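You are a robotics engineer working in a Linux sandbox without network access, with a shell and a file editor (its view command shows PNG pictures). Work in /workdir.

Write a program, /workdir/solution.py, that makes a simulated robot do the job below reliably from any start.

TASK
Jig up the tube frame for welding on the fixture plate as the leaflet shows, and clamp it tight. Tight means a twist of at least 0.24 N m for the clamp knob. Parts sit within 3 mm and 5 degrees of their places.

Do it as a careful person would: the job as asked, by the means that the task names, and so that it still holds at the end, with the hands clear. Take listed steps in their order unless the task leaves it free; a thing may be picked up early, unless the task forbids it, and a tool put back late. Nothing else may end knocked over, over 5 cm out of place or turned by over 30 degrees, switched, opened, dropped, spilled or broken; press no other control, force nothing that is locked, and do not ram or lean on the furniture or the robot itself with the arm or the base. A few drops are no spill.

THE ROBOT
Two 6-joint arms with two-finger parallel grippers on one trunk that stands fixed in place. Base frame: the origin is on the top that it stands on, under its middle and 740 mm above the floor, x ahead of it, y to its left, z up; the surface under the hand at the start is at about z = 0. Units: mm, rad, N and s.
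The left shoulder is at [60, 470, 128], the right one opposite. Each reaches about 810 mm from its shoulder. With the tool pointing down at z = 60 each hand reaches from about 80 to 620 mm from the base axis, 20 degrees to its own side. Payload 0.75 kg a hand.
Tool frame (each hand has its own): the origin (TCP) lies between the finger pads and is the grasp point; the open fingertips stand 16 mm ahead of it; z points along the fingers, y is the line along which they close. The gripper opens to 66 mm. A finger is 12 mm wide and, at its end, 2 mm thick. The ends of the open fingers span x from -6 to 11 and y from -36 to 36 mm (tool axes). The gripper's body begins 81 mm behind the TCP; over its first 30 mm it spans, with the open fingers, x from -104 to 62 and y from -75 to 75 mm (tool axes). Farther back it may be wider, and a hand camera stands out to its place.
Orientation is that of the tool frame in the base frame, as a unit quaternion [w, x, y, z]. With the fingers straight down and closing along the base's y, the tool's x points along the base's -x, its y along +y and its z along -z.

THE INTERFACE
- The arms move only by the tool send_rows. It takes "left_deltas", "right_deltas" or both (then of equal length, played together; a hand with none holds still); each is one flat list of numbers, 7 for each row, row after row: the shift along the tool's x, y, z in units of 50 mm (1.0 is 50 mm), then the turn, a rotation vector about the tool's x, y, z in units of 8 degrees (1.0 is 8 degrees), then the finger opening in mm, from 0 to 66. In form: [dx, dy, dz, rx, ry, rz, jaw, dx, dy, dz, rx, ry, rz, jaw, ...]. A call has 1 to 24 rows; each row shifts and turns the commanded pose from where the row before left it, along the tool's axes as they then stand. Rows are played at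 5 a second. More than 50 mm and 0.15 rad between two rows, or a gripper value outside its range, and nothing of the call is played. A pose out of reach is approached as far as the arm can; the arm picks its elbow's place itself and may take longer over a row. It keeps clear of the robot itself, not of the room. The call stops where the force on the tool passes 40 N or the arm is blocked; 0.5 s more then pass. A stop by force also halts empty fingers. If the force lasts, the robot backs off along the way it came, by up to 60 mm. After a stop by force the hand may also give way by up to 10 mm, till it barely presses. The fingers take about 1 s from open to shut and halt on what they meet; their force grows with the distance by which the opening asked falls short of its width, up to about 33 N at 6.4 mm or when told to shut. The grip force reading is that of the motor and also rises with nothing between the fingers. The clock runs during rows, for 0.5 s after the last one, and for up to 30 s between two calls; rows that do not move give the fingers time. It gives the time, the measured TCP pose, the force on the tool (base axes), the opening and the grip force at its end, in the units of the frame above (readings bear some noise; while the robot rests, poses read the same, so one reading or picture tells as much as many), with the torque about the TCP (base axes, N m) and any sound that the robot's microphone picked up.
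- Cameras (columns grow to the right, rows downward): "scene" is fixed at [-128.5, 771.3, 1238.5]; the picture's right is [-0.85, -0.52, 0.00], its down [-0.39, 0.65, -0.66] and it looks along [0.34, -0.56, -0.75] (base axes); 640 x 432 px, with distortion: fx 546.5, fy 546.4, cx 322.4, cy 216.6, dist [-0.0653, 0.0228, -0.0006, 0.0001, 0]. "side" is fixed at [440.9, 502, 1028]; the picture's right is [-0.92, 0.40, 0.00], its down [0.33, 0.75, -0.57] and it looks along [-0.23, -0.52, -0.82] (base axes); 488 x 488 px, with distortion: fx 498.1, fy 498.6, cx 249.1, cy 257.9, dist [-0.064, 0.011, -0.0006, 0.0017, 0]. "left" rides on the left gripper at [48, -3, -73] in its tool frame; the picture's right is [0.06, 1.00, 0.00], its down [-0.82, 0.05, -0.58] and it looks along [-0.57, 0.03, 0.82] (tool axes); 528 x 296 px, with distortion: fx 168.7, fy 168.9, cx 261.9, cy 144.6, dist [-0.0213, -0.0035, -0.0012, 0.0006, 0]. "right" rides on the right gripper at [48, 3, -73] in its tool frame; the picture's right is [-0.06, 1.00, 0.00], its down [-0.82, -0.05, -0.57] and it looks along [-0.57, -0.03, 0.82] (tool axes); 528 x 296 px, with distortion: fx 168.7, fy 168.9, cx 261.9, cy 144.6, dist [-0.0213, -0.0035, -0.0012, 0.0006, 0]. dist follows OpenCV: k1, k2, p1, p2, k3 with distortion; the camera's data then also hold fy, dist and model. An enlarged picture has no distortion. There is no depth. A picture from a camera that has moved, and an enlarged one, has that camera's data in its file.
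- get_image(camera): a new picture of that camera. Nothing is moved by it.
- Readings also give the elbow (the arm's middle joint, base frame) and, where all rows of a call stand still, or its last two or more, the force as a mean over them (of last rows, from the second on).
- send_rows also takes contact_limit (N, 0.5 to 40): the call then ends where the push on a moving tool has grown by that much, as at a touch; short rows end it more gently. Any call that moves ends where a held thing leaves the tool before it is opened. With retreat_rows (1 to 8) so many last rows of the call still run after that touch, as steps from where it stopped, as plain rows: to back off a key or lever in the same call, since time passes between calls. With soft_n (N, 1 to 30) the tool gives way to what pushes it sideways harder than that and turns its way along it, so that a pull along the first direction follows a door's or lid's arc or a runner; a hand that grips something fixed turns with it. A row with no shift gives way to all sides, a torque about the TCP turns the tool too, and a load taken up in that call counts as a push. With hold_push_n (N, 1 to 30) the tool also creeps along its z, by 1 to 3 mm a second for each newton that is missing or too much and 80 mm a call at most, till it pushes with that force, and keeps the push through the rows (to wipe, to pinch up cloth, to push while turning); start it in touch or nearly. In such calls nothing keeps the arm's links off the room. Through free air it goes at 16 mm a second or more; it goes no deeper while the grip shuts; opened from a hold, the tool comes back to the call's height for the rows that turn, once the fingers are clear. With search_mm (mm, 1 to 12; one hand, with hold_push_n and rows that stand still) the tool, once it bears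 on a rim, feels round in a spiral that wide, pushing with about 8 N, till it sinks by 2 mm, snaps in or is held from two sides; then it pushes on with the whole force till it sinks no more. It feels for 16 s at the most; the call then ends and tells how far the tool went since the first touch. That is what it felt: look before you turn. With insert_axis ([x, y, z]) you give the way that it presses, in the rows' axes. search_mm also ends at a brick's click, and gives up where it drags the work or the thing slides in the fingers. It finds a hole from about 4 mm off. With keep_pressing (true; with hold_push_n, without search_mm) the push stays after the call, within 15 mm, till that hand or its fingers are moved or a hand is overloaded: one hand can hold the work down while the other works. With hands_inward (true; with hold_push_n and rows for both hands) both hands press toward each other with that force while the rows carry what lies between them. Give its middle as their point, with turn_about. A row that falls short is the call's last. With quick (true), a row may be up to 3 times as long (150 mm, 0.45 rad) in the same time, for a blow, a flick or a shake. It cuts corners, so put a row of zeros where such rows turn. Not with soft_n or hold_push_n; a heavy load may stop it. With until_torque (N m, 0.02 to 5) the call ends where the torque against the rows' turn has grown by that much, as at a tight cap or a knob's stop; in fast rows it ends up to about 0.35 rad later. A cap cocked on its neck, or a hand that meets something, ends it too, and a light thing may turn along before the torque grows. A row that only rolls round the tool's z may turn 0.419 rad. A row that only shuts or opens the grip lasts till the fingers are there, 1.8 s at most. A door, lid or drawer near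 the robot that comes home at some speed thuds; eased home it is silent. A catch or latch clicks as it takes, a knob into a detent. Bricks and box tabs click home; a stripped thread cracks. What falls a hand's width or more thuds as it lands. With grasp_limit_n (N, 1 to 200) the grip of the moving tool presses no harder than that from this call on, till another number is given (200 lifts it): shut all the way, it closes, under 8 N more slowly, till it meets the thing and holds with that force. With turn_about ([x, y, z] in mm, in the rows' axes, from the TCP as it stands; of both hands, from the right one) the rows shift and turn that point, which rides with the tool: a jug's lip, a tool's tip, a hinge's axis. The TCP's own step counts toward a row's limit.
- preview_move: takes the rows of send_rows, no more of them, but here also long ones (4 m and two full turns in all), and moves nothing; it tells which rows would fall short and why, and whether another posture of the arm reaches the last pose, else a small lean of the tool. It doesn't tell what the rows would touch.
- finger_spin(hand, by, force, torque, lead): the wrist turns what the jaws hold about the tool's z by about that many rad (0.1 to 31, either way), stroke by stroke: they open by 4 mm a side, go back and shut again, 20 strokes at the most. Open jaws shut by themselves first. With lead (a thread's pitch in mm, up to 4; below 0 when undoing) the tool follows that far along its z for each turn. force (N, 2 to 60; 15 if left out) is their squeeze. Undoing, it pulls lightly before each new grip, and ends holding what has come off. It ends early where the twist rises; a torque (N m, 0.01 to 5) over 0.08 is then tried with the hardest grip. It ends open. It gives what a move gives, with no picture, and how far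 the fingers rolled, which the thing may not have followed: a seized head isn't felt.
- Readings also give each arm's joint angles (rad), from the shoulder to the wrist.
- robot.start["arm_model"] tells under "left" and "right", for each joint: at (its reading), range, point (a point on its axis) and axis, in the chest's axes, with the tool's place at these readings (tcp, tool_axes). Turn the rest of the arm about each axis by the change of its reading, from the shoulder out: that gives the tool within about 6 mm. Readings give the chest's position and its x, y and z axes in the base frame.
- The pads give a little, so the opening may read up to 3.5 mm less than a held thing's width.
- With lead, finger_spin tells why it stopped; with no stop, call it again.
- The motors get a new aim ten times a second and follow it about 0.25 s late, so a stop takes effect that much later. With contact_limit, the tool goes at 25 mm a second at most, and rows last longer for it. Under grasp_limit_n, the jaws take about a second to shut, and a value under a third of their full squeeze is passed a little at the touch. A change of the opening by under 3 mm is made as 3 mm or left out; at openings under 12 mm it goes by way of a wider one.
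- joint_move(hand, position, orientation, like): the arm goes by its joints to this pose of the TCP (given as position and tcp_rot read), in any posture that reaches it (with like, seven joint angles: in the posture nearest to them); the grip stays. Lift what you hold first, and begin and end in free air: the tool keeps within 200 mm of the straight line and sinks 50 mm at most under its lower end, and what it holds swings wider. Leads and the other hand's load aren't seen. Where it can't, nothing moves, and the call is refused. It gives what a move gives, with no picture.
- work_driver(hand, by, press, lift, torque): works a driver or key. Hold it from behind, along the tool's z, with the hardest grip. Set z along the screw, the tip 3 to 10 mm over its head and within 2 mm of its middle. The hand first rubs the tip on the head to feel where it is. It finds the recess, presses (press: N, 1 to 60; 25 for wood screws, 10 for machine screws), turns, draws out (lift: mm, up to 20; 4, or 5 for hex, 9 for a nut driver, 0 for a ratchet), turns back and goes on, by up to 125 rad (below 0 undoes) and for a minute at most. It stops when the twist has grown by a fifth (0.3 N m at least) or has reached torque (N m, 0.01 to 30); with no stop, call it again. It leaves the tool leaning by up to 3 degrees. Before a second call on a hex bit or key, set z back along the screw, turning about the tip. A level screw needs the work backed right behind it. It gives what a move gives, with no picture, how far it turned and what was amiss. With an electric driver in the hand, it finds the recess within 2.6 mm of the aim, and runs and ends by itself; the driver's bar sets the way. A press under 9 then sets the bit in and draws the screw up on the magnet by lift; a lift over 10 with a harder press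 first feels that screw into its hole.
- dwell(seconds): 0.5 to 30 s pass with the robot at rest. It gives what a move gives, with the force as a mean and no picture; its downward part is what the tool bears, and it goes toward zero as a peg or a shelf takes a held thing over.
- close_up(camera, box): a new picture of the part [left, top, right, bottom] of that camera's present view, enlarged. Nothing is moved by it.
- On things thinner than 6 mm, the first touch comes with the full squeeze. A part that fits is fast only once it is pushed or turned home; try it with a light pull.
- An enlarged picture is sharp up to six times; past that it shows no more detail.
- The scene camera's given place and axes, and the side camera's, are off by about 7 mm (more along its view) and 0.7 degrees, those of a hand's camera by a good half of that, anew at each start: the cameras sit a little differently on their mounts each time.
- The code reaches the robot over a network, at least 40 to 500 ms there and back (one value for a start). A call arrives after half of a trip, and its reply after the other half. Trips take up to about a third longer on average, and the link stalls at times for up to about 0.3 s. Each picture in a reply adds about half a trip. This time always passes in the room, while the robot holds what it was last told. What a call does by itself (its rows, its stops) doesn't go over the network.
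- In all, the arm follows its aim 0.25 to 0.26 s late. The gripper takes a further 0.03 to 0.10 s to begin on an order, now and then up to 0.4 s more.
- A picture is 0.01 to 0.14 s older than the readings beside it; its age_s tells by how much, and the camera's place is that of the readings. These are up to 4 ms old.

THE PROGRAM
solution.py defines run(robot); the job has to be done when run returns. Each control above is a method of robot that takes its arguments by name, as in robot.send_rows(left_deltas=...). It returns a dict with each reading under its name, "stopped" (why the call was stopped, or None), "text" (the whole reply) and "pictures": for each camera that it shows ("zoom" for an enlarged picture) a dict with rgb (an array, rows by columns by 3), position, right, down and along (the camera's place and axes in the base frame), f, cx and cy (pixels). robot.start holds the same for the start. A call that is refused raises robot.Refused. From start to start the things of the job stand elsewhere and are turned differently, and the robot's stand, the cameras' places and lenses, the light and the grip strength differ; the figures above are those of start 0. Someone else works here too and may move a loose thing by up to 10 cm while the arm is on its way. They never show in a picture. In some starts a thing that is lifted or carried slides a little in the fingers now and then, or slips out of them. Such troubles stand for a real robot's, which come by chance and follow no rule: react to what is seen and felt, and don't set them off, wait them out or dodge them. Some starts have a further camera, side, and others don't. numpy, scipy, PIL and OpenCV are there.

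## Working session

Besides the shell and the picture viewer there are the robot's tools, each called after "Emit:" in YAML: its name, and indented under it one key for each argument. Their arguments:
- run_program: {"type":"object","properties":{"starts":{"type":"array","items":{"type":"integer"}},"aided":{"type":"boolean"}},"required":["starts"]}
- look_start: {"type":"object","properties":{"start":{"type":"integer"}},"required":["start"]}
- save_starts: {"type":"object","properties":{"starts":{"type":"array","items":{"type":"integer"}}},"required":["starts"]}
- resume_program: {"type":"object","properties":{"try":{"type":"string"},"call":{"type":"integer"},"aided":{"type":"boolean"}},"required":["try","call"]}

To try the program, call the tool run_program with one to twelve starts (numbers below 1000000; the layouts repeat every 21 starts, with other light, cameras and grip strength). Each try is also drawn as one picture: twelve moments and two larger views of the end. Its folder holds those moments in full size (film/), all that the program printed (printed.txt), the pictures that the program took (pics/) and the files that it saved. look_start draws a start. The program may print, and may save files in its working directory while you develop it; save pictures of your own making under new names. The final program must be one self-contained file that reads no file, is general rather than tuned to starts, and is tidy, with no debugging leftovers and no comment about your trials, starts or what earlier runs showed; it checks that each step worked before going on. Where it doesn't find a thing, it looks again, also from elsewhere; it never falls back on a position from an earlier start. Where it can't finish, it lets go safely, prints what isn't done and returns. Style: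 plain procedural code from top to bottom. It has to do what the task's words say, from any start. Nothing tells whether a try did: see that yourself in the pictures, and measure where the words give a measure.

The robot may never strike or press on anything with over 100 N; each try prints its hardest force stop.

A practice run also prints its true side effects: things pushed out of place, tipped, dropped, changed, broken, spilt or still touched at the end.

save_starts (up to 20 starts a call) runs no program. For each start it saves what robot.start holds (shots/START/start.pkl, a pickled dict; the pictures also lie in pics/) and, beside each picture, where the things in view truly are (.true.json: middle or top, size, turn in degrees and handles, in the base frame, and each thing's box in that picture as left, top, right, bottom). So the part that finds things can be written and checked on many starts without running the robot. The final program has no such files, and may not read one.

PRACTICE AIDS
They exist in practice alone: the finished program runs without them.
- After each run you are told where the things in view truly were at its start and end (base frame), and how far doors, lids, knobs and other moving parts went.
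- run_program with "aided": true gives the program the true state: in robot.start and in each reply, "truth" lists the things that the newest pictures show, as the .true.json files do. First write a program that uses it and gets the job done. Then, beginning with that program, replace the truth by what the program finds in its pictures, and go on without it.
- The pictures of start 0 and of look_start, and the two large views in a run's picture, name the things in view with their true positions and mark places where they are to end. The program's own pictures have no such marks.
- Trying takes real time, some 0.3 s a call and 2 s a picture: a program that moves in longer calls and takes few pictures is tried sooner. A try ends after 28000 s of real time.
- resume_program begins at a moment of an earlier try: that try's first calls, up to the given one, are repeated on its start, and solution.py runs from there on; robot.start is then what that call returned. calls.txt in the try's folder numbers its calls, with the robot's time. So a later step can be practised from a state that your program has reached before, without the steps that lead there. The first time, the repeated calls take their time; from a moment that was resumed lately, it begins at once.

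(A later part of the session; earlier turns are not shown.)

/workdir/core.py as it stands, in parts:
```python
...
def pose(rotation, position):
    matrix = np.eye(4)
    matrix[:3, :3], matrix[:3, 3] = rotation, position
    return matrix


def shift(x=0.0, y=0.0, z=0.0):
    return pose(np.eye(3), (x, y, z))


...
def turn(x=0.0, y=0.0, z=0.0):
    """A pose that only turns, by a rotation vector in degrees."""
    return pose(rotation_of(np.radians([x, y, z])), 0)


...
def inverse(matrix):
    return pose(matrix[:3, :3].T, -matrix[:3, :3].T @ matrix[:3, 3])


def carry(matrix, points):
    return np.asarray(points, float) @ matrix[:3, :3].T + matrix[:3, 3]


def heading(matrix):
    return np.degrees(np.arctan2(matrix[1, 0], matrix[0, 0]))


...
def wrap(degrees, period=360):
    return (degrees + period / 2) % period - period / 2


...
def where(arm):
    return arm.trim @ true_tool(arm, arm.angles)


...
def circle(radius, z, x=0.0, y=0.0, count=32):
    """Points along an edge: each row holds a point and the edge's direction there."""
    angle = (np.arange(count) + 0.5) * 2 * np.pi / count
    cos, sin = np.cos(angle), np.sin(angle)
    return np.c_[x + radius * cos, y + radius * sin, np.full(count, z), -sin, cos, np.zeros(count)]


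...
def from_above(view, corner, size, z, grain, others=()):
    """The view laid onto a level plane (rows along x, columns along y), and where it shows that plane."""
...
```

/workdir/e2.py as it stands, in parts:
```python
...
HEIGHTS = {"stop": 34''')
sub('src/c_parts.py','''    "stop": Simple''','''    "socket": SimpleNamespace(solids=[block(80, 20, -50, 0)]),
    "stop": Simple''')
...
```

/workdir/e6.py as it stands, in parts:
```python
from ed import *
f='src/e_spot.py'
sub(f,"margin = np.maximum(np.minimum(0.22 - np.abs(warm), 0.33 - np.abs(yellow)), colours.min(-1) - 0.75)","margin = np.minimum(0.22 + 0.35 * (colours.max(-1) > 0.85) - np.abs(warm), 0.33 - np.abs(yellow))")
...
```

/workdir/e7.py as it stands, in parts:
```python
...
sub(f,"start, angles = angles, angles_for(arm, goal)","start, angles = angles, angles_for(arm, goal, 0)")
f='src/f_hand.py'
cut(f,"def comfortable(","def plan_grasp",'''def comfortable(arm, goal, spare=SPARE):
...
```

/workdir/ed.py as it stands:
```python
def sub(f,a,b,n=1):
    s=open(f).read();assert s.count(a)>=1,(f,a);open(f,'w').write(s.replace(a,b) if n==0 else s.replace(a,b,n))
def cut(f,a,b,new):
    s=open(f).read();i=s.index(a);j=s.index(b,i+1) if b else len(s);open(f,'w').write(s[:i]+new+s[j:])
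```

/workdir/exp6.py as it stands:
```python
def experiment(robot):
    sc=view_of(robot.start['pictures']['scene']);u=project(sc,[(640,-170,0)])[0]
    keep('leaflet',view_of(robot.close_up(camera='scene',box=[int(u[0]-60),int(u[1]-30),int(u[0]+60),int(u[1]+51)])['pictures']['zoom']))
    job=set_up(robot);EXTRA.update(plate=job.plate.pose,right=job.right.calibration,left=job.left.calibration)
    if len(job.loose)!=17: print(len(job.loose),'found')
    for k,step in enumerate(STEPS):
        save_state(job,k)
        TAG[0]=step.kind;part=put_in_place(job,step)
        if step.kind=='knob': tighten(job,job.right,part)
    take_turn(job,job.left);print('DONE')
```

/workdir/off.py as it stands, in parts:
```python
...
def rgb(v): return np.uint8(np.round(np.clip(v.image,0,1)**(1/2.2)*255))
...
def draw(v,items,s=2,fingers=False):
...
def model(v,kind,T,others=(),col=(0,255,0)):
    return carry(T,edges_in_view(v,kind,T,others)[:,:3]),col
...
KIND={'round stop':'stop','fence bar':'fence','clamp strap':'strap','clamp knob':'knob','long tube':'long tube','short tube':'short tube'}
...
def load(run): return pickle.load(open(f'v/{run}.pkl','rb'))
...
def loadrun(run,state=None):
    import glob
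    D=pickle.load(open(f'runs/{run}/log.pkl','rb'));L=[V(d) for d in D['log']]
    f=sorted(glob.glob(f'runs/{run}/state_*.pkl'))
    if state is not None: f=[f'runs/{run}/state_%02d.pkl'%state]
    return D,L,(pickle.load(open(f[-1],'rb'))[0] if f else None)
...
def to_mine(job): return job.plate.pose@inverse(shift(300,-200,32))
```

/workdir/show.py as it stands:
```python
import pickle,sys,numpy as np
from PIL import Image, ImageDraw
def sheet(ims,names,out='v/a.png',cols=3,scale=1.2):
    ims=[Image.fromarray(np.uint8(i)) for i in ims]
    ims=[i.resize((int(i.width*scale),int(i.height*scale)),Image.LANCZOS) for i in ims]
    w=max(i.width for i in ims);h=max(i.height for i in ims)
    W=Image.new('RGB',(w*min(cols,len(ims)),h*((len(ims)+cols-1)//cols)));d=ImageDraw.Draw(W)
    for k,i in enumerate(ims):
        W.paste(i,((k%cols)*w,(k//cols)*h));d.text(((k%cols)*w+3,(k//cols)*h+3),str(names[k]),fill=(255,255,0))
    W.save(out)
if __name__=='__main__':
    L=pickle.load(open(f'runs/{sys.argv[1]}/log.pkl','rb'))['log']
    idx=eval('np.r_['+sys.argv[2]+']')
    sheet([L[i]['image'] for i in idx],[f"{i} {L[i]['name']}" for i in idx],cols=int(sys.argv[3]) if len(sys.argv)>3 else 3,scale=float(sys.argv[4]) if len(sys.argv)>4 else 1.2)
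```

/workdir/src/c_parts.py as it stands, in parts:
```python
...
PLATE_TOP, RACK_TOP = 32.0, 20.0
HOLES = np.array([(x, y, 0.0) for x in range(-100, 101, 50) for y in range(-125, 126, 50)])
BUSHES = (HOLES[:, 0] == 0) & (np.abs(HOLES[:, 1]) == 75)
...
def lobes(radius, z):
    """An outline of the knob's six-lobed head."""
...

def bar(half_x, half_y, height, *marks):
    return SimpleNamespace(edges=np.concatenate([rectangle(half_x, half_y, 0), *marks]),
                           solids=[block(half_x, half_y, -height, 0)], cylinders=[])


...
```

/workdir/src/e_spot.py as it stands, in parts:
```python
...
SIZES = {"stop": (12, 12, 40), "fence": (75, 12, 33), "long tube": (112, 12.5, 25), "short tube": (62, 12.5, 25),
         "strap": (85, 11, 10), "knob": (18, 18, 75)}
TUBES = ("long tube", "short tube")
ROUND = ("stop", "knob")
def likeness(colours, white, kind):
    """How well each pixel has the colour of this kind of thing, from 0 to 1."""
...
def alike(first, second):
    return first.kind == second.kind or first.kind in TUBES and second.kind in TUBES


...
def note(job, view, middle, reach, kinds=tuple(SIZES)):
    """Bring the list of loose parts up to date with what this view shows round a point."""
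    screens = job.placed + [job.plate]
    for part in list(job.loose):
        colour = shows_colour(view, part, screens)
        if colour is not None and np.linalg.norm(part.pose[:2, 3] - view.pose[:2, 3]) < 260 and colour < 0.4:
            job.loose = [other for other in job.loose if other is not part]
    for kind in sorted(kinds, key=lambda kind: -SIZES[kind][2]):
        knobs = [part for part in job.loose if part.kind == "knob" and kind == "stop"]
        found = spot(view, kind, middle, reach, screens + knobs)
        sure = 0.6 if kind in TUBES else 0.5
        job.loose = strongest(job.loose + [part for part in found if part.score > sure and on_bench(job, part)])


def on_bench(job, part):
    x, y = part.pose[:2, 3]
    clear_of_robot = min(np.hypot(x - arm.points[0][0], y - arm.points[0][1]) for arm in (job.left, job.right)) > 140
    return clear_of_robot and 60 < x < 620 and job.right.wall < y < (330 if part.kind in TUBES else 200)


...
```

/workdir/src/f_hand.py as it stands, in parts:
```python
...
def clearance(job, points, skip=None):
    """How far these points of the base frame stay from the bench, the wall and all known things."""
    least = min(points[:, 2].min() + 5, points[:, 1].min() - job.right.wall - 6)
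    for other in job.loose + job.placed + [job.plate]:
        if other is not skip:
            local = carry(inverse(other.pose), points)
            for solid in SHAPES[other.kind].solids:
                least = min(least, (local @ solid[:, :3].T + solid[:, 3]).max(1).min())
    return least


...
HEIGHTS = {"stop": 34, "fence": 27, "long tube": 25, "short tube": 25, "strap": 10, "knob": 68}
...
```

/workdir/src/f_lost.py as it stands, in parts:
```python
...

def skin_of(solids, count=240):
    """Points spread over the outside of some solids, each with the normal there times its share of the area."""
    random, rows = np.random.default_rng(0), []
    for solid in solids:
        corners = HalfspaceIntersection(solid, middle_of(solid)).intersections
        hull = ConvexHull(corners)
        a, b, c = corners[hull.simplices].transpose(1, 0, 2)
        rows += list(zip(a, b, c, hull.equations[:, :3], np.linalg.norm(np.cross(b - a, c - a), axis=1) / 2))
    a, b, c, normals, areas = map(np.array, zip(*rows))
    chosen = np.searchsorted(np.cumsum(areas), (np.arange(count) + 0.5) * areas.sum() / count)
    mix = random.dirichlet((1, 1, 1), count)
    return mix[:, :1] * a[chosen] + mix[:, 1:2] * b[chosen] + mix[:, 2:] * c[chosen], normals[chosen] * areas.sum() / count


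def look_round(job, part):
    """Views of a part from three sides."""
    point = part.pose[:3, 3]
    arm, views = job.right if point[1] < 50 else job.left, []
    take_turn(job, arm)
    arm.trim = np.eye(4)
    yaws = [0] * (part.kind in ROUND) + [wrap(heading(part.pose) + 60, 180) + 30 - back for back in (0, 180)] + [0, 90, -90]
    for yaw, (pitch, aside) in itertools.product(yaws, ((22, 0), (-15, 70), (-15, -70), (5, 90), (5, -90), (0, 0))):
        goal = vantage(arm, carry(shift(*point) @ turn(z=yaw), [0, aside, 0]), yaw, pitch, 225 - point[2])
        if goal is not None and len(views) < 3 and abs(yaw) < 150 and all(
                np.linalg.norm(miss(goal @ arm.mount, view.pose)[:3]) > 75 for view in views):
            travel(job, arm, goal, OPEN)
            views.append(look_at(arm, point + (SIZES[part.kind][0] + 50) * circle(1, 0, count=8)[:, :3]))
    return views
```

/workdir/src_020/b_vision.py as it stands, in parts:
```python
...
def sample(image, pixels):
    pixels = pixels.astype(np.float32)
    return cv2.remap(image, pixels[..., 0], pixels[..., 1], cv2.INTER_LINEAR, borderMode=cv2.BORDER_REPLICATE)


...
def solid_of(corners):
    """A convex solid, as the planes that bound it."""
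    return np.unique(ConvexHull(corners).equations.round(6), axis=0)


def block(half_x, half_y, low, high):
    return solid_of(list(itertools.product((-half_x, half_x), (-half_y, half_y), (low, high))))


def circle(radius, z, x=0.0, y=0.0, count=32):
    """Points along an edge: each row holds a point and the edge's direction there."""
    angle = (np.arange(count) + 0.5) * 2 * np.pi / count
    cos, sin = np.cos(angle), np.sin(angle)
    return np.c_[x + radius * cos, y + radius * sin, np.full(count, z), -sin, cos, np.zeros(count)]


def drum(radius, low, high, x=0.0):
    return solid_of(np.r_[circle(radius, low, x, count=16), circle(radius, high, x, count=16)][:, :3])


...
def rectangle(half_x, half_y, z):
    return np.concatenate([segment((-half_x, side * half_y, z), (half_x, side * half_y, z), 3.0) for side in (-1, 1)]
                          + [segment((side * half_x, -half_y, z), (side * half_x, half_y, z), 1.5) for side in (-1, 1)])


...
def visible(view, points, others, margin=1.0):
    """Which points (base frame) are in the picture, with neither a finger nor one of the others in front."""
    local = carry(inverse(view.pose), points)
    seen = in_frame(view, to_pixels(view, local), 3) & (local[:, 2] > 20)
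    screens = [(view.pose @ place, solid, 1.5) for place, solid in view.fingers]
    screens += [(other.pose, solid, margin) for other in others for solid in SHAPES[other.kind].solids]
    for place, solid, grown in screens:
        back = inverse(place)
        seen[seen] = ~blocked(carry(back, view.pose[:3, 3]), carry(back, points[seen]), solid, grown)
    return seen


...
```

View /workdir/v/a.png

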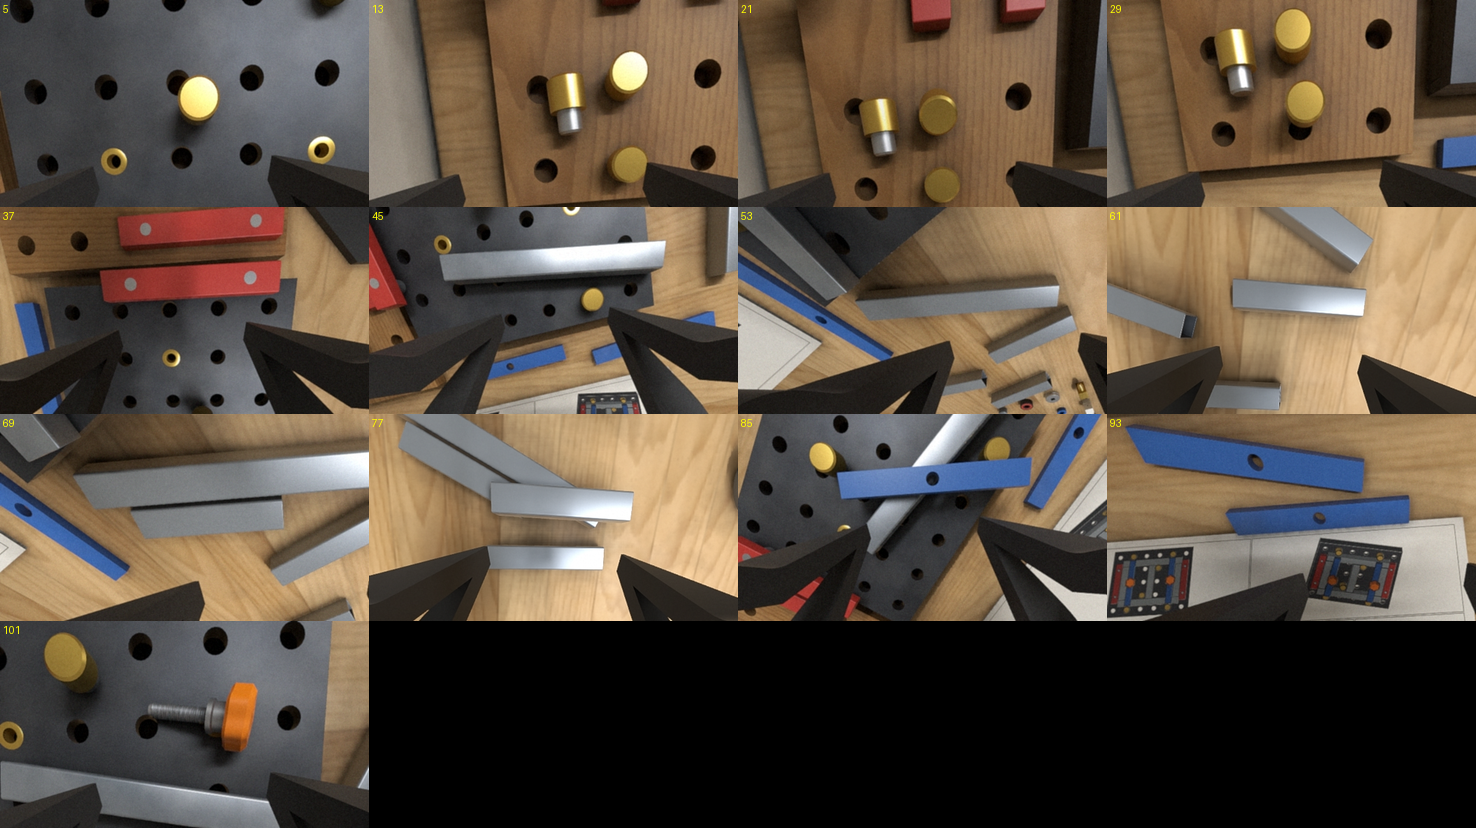

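```bash
cd /workdir && cat > an21.py <<'E'
from off import *
import glob,json
D,L,job=loadrun('025_start12')
ims=[cv2.resize(rgb(L[i])[a:a+130,b:b+170],None,fx=3,fy=3,interpolation=cv2.INTER_CUBIC) for i,a,b in ((13,80,200),(14,80,180),(15,80,180),(101,80,200),(102,80,200),(103,80,200))]
sheet(ims,list('abcdef'),cols=3,scale=1)
for s in (0,3,4,9,10,15):
    T=pickle.load(open(f'runs/010_start{s}/log.pkl','rb'))['extra']['truth'];T=T['things'] if isinstance(T,dict) else T
    r=[t for t in T if 'rack' in t['name'] or 'tray' in t['name']][0]
    P=inverse(shift(*r['centre'])@turn(z=r['yaw']))
    print(r['name'],r['size'],r['yaw'],r['foot_top_z'],[(t['name'][0]+t['name'][6],*carry(P,t['centre'])[:2].round().astype(int).tolist()) for t in T if t['name'] in ('round stop','fence bar','clamp knob')])
E
python3 an21.py
```

```text
Traceback (most recent call last):
  File "/workdir/an21.py", line 8, in <module>
    r=[t for t in T if 'rack' in t['name'] or 'tray' in t['name']][0]
      ~~~~~~~~~~~~~~~~~~~~~~~~~~~~~~~~~~~~~~~~~~~~~~~~~~~~~~~~~~~~^^^
IndexError: list index out of range
```

```bash
cd /workdir && cat > an21b.py <<'E'
from off import *
for s in (0,3,4,9,10,15):
    T=pickle.load(open(f'runs/010_start{s}/log.pkl','rb'))['extra']['truth'];T=T['things'] if isinstance(T,dict) else T
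    if s==0: print({t['name'] for t in T})
    r=[t for t in T if t['name'] not in KIND and t['size'][0]>150 and t['centre'][1]<-380]
    if not r: continue
    r=r[0]
    P=inverse(shift(*r['centre'])@turn(z=r['yaw']))
    print(r['name'],r['centre'],r['size'],r['yaw'],r['foot_top_z'],[(t['name'][0]+t['name'][6],*carry(P,t['centre'])[:2].round().astype(int).tolist()) for t in T if t['name'] in ('round stop','fence bar','clamp knob')])
E
python3 an21b.py
```

```text
{'long tube', 'clamp strap', 'fence bar', 'short tube', 'round stop', 'clamp knob'}
```

View /workdir/v/a.png

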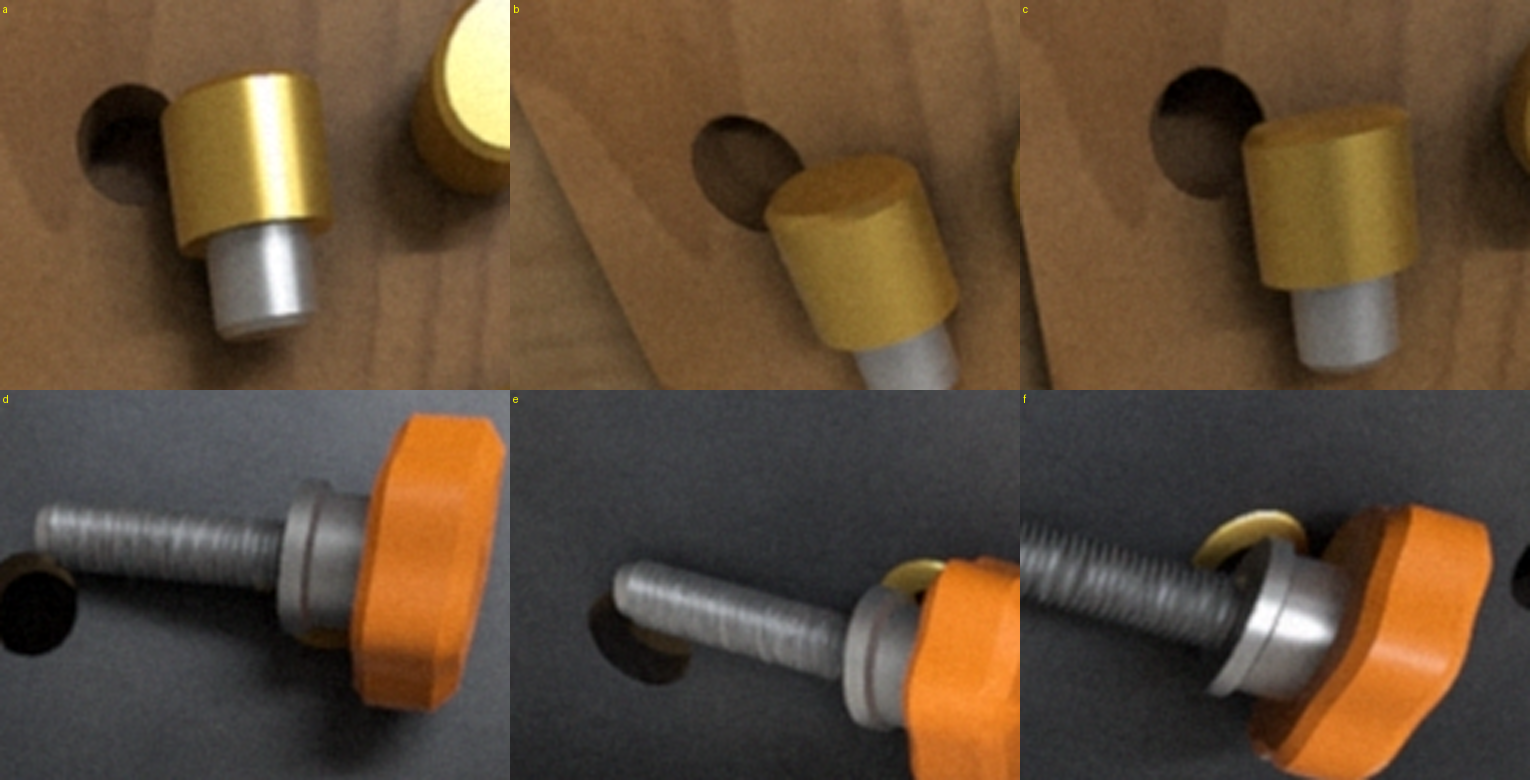

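```bash
cd /workdir && cat > an21b.py <<'E'
from off import *
ims=[]
for s in (12,13,15,18):
    D,L,job=loadrun(f'023_start{s}',0)
    F=[p for p in job.loose if p.kind=='fence'];R=[p for p in job.loose if p.kind in ('fence','stop','knob')]
    c=np.mean([p.pose[:3,3] for p in R],0);P=shift(*c[:2])@turn(z=wrap(heading(F[0].pose),180))
    print(s,c[:2].round(),round(heading(P)),sorted((p.kind[0],*carry(inverse(P),p.pose[:3,3])[:2].round().astype(int).tolist()) for p in R))
    v=min(L[1:22],key=lambda v:np.linalg.norm(v.pose[:2,3]-[330,-440]) if v.pose[2,3]>240 else 1e9)
    top,seen=from_above(v,(100,-640),(460,400),20,1)
    im=np.uint8(np.clip(top,0,1)**(1/2.2)*255).copy()
    for p in R:
        x,y=p.pose[:2,3]-(100,-640);cv2.circle(im,(int(y),int(x)),3,(0,255,0),-1)
    ims.append(im)
sheet(ims,list('abcd'),cols=4,scale=.9)
E
python3 an21b.py
```

```text
12 [ 362. -457.] 0 [('f', -89, 62), ('f', -85, 6), ('k', -126, -59), ('k', -54, -57), ('s', 30, 63), ('s', 32, 7), ('s', 34, -49), ('s', 86, 65), ('s', 88, -49), ('s', 88, 9)]
13 [ 362. -467.] 9 [('f', -88, 63), ('f', -85, 6), ('k', -128, -55), ('k', -55, -57), ('s', 32, 8), ('s', 32, 63), ('s', 33, -51), ('s', 85, 65), ('s', 86, 8), ('s', 88, -49)]
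15 [ 330. -476.] -6 [('f', -90, 7), ('f', -88, 60), ('k', -127, -60), ('k', -54, -58), ('s', 31, 65), ('s', 33, 7), ('s', 35, -49), ('s', 83, 67), ('s', 87, 9), ('s', 89, -47)]
18 [ 386. -493.] -3 [('f', -88, 61), ('f', -85, 5), ('k', -125, -56), ('k', -55, -54), ('s', 31, 64), ('s', 32, 6), ('s', 33, -50), ('s', 85, 65), ('s', 86, 7), ('s', 87, -49)]
```

View /workdir/v/a.png

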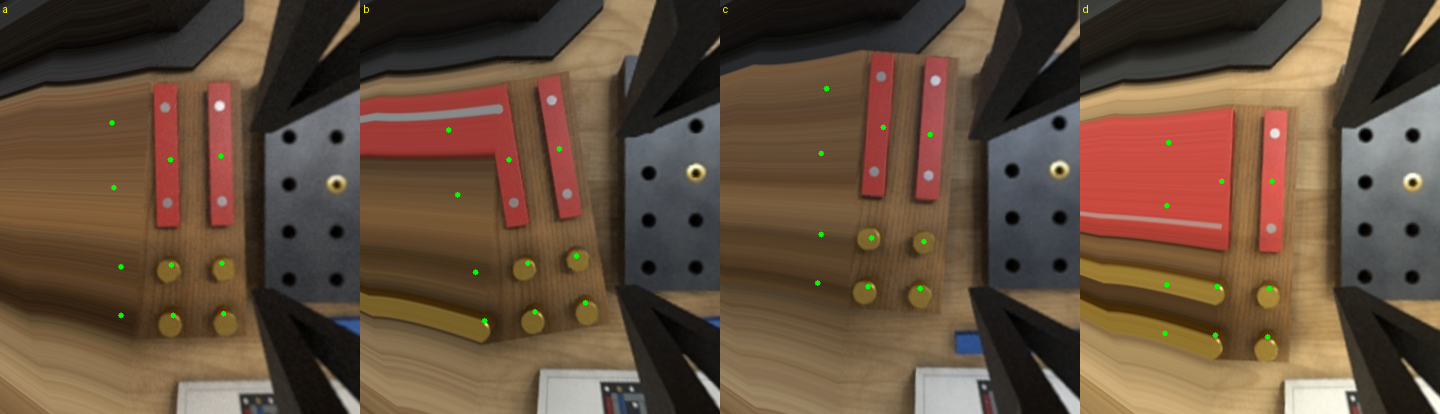

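```bash
cd /workdir && cp -r src src_025 && cat > e8.py <<'E'
from ed import *
b,c,f='src/b_vision.py','src/c_parts.py','src/f_hand.py'
cut(b,'def block(','def circle(','''def skin_of(corners):
    """Points spread over the outside of a convex solid, each with the normal there times its share of the area."""
    hull = ConvexHull(corners)
    triangles = corners[hull.simplices]
    areas = np.linalg.norm(np.cross(*(triangles[:, 1:] - triangles[:, :1]).swapaxes(0, 1)), axis=1) / 2
    count = int(np.sqrt(hull.area) * 2)
    chosen = np.searchsorted(np.cumsum(areas), (np.arange(count) + 0.5) * hull.area / count)
    mix = np.random.default_rng(0).dirichlet((1, 1, 1), count)
    return np.c_[(mix[..., None] * triangles[chosen]).sum(1), hull.equations[chosen, :3] * hull.area / count]


def block(half_x, half_y, low, high):
    return np.array(list(itertools.product((-half_x, half_x), (-half_y, half_y), (low, high))), float)


''')
sub(b,'return solid_of(np.r_[circle(radius, low, x, count=16), circle(radius, high, x, count=16)][:, :3])','return np.r_[circle(radius, low, x, count=16), circle(radius, high, x, count=16)][:, :3]')
sub(b,'for other in others for solid in SHAPES[other.kind].solids]','for other in others for solid in other.solids]')
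sub(f,'for solid in SHAPES[other.kind].solids:','for solid in other.solids:')
cut(c,'def bar(',None,'''def shape_of(bodies, edges=(), cylinders=()):
    """A thing made of convex bodies: the first has the thing's own colour, the others are of steel."""
    return SimpleNamespace(solids=[solid_of(body) for body in bodies], skins=[skin_of(body) for body in bodies],
                           edges=np.concatenate([np.zeros((0, 6)), *edges]), cylinders=cylinders)


def bar(half_x, half_y, height, marks=(), pins=()):
    return shape_of([block(half_x, half_y, -height, 0), *pins], [rectangle(half_x, half_y, 0), *marks])


# The origin of each thing is the middle of its top, and its x runs along its length.
SHAPES = {
    "plate": shape_of([block(125, 150, -PLATE_TOP, -1.2)],
                      [circle(9.5 if bush else 8.17, 0, x, y, 20) for (x, y, _), bush in zip(HOLES, BUSHES)]),
    "socket": shape_of([block(80, 20, -50, 0)]),
    "stop": shape_of([drum(11.9, -20, -1.5), drum(7.8, -33, -20)],
                     [circle(10.5, 0), circle(12, -1.5), circle(12, -20), circle(7.9, -33, count=20)],
                     [(12, -19, -2), (7.9, -33, -21)]),
    "fence": bar(75, 12, 13, [circle(5, 0, x, count=24) for x in (-50, 50)], [drum(7.8, -27, -13, x) for x in (-50, 50)]),
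    "long tube": bar(112, 12, 25),
    "short tube": bar(62, 12, 25),
    "strap": bar(85, 11, 10, [circle(5.85, 0)]),
    "knob": shape_of([np.r_[drum(14.4, -13, 0), drum(16.7, -13, -3)], np.r_[drum(8, -24, -13), drum(10, -27, -24)],
                      np.r_[drum(4.6, -64.5, -27), drum(3.2, -67.7, -64)]],
                     [lobes(15.5, 0), lobes(18, -3), lobes(18, -13), circle(10.3, -27), circle(4.7, -64.6), circle(3.3, -67.8)],
                     [(4.85, -63, -30)]),
}


def thing(kind, place, score=1.0):
    return SimpleNamespace(kind=kind, pose=place, score=score, solids=SHAPES[kind].solids)
''')
cut('src/f_lost.py','def skin_of','def look_round','''def evidence(job, view, kind, point, reach):
    """How much each ray that passes near a point speaks for a so far unknown part, were it to meet the part's
    coloured body or its steel: two layers, laid onto the bench."""
    eye = view.pose[:3, 3]
    half = min(1.5 * (reach + SIZES[kind][0] + 40), 400)
    grain = max(1, half / 150)
    corner = (eye + (point - eye) * eye[2] / (eye[2] - point[2]))[:2] - half
    known = job.loose + job.placed
    (top, bare), (_, shown), (_, off_plate) = [from_above(view, corner, (2 * half, 2 * half), 0, grain, screens) for screens in (
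        known, [other for other in known if alike(other, thing(kind, None))], [job.plate])]
    bright = np.log(top[..., 1] + 0.002)
    ground = cv2.blur(cv2.erode(cv2.medianBlur(bright, 5), np.ones((int(45 / grain),) * 2)), (int(20 / grain),) * 2)
    steel = likeness(top, view.white, "steel") * np.where(off_plate, bright > np.median(bright[bare]) - 1.3,
                                                          np.clip(2 * (bright - ground) - 1, 0, 1))
    own = steel if kind in TUBES else likeness(top, view.white, kind)
    against = np.clip(1 - own - 0.5 * steel, 0, 1) * (bare + 0.1)
    layers = np.dstack([own * shown - against, 0.5 * (steel * bare - against)]).astype(np.float32)
    return SimpleNamespace(eye=eye, corner=corner, grain=grain, layers=cv2.GaussianBlur(layers, (0, 0), 1))


def agreement(maps, kind, rotations, positions):
    """For each pose, how much of the evidence the part's outside would cover, as a share of what it could."""
    skins = SHAPES[kind].skins
    rows = np.concatenate(skins)
    layer = (np.arange(len(rows)) >= len(skins[0])).astype(int)
    points = rows[:, :3] @ rotations.swapaxes(1, 2) + positions[:, None]
    normals = rows[:, 3:] @ rotations.swapaxes(1, 2)
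    total = 0
    for seen in maps:
        rays = points - seen.eye
        areas = np.maximum(0, -(normals * rays).sum(2)) / np.linalg.norm(rays, axis=2)
        cells = (seen.eye[:2] - rays[..., :2] * seen.eye[2] / rays[..., 2:] - seen.corner) / seen.grain
        total += (areas * sample(seen.layers, cells[..., ::-1])[:, np.arange(len(rows)), layer]).sum(1)
    return total / len(maps) / (np.linalg.norm(skins[0][:, 3:], axis=1).sum() / 4)


def likely_poses(job, views, kind, point, reach):
    """Poses of any tilt in which a part may lie near a point, the best first: random guesses, improved step by step."""
    random, maps = np.random.default_rng(0), [evidence(job, view, kind, point, reach) for view in views]
    middle = SHAPES[kind].skins[0][:, :3].mean(0)
    centres = []
    for seen in maps:
        feet = np.c_[np.argwhere(seen.layers[..., 0] > 0.5) * seen.grain + seen.corner]
        feet = np.c_[feet, np.zeros(len(feet))][random.integers(0, len(feet), 9000)] if len(feet) else np.zeros((0, 3))
        centres += list(feet + (seen.eye - feet) * random.uniform(5, 75, (len(feet), 1)) / seen.eye[2])
    centres = np.array([centre for centre in centres if np.hypot(*(centre - point)[:2]) < reach and on_bench(job, kind, centre)])
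    if len(centres) < 60:
        return []
    centres = random.permutation(centres)[:4000]
    turns = Rotation.from_euler("xyz", random.uniform(-180, 180, (len(centres), 3))
                                * [1, kind in ROUND, 1] * np.where(random.random((len(centres), 1)) < 0.5, 1, [0, 0, 1]),
                                degrees=True).as_matrix()
    scores = agreement(maps, kind, turns, centres - turns @ middle)
    best = np.argsort(-scores)[:60]
    centres, turns, scores = centres[best], turns[best], scores[best]
    swing = np.array([1 / 20, *[1 / max(SIZES[kind][0], 20)] * 2])
    for size in np.geomspace(8, 0.5, 150):
        steps = random.normal(0, size, (2, len(best), 3)) * (random.random((2, len(best), 3)) < 0.5)
        moved, turned = centres + steps[0], turns @ Rotation.from_rotvec(steps[1] * swing).as_matrix()
        moved[:, 2] = np.clip(moved[:, 2], 4, 85)
        tried = agreement(maps, kind, turned, moved - turned @ middle)
        better = tried > scores
        centres[better], turns[better], scores[better] = moved[better], turned[better], tried[better]
    return [thing(kind, pose(turns[k], centres[k] - turns[k] @ middle), scores[k]) for k in np.argsort(-scores)]


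''')
e='src/e_spot.py'
cut(e,'def on_bench','    clear_of_robot','''def on_bench(job, kind, point):
    x, y = point[:2]
''')
sub(e,'(330 if part.kind in TUBES else 200)','(330 if kind in TUBES else 200)')
sub(e,'on_bench(job, part)])','on_bench(job, kind, part.pose[:3, 3])])')
E
python3 e8.py && ./build.sh exp6.py && cat >> off.py <<'E'
def fix(things):
    for t in things: t.solids=SHAPES[t.kind].solids
    return things
_loadrun=loadrun
def loadrun(run,state=None):
    D,L,job=_loadrun(run,state)
    if job: fix(job.loose+job.placed+[job.plate])
    return D,L,job
def tilt(P): return np.degrees(np.arccos(np.clip(P[2,2],-1,1)))
def centre(kind,P): return carry(P,[0,0,-HEIGHTS[kind]/2])
E
cat > an22.py <<'E'
from off import *
D,L,_=loadrun('025_start12');job=loadrun('023_start12',2)[2];G=to_mine(job)
ims=[]
for k,c in enumerate(D['more']['cases']):
    t=c['truth'];kind=c['kind'];job.loose=fix(c['loose']);job.placed=fix(c['placed']);true=carry(G,t['centre'])
    s='%2d %-10s tilt %3d'%(k,kind,t['tilt'])
    for i in c['coarse']:
        t0=time.time();R=likely_poses(job,[L[i]],kind,np.r_[c['near'][:2,3],30],250)
        s+=' | %s %.2f'%((centre(kind,R[0].pose)-true).round(),R[0].score) if R else ' | none'
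    t1=time.time()
    V_=[L[i] for i in c['fine']];R=likely_poses(job,V_,kind,true+[8,-6,5],45)
    P=R[0].pose;print(s,'|| %s %.2f tilt %.0f yaw %.0f (%.1fs %.1fs)'%((centre(kind,P)-true).round(1),R[0].score,tilt(P),wrap(heading(P)-heading(G)-t['yaw'],90),t1-t0,time.time()-t1))
    ims.append(draw(V_[1],[model(V_[1],kind,P)],s=1))
sheet(ims,list(range(len(ims))),cols=4,scale=.7)
E
python3 an22.py
```

```text
 0 stop       tilt   0 | [ -1. -13. -41.] 0.96 | [  6. -17. -41.] 0.98 || [4.2 5.6 7.8] 0.82 tilt 143 yaw -19 (0.4s 1.3s)
 1 stop       tilt  90 | [ -4.  -9. -24.] 0.84 | [-100.  360.   48.] 0.03 || [-1.1 -0.2  4.3] 0.73 tilt 145 yaw -5 (0.4s 1.5s)
 2 stop       tilt  27 | [  6.  -1. -21.] 0.85 | [  7.  -2. -22.] 0.83 || [ 4.9  3.4 10.9] 0.65 tilt 152 yaw -42 (0.5s 1.4s)
 3 stop       tilt   0 | [ 15. -16. -28.] 0.98 | [ 19. -10. -27.] 0.49 || [ 3.4 -1.2 12.9] 0.76 tilt 153 yaw -6 (0.4s 1.3s)
 4 fence      tilt   0 | [  8. -15. -49.] 1.23 | [259.  56.   8.] 0.03 || [3.5 0.8 0.9] 1.12 tilt 3 yaw -1 (0.5s 1.8s)
 5 long tube  tilt   0 | [280. -31. -42.] 1.29 | [273. -45. -42.] 1.21 || [ 0.  -2.  -2.6] 1.01 tilt 121 yaw 2 (0.7s 1.8s)
 6 long tube  tilt 180 | [ -77. -216.  -11.] 1.25 | [-36. -92.  -9.] 0.99 || [ 6.6  1.8 -6.8] 0.65 tilt 23 yaw 0 (0.7s 1.8s)
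 7 short tube tilt   0 | [ -21. -251.   -7.] 1.20 | [ -21. -274.   -0.] 1.23 || [-0.9  0.3 -1.3] 0.70 tilt 22 yaw -4 (0.6s 1.5s)
 8 short tube tilt  90 | [ -68. -190.  -11.] 1.17 | [ -70. -231.    2.] 1.20 || [ 0.3  3.6 -6.3] 0.81 tilt 41 yaw 1 (0.6s 1.7s)
 9 short tube tilt   0 | [ -12. -284.  -21.] 1.24 | [   5. -272.  -27.] 1.22 || [-1.3 -0.2 -2.1] 0.32 tilt 5 yaw -0 (0.8s 1.9s)
10 strap      tilt   0 | [ -1. -16. -58.] 1.39 | [ 50.  16. -57.] 1.18 || [ 1.   0.1 -1.9] 1.19 tilt 5 yaw -1 (0.5s 1.4s)
11 strap      tilt   0 | [-44. -35.  -1.] 0.92 | [-51. -69.  -1.] 0.82 || [ 1.7 -0.2 -1.3] 0.99 tilt 45 yaw -1 (0.5s 1.2s)
12 knob       tilt  76 | [  8.  26. -14.] 0.92 | [ -1.   3. -25.] 0.95 || [-0.4 -0.1 -0.2] 0.74 tilt 69 yaw -17 (0.6s 1.6s)
```

```bash
cd /workdir && cat > an23.py <<'E'
from off import *
D,L,_=loadrun('025_start12');job=loadrun('023_start12',2)[2];G=to_mine(job)
ims=[];C=D['more']['cases']
for k,w,j in ((5,'coarse',0),(7,'coarse',0),(9,'coarse',1),(5,'fine',1),(6,'fine',1),(9,'fine',1),(0,'fine',1),(1,'fine',1)):
    c=C[k];t=c['truth'];kind=c['kind'];job.loose=fix(c['loose']);job.placed=fix(c['placed']);true=carry(G,t['centre'])
    v=L[c[w][j]];m=evidence(job,v,kind,np.r_[c['near'][:2,3],30] if w=='coarse' else true,250 if w=='coarse' else 45)
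    top,_=from_above(v,m.corner,np.array(m.layers.shape[:2])*m.grain+.01,0,m.grain)
    a=np.clip(top,0,1)**(1/2.2)*255;e=np.dstack([m.layers[...,0]*127+128,m.layers[...,0]*127+128,m.layers[...,1]*254+128]).clip(0,255)
    ims+=[cv2.resize(np.uint8(a),(360,360)),cv2.resize(np.uint8(e),(360,360))]
sheet(ims,list(range(len(ims))),cols=4,scale=.85)
E
python3 an23.py
```

```text
(no output)
```

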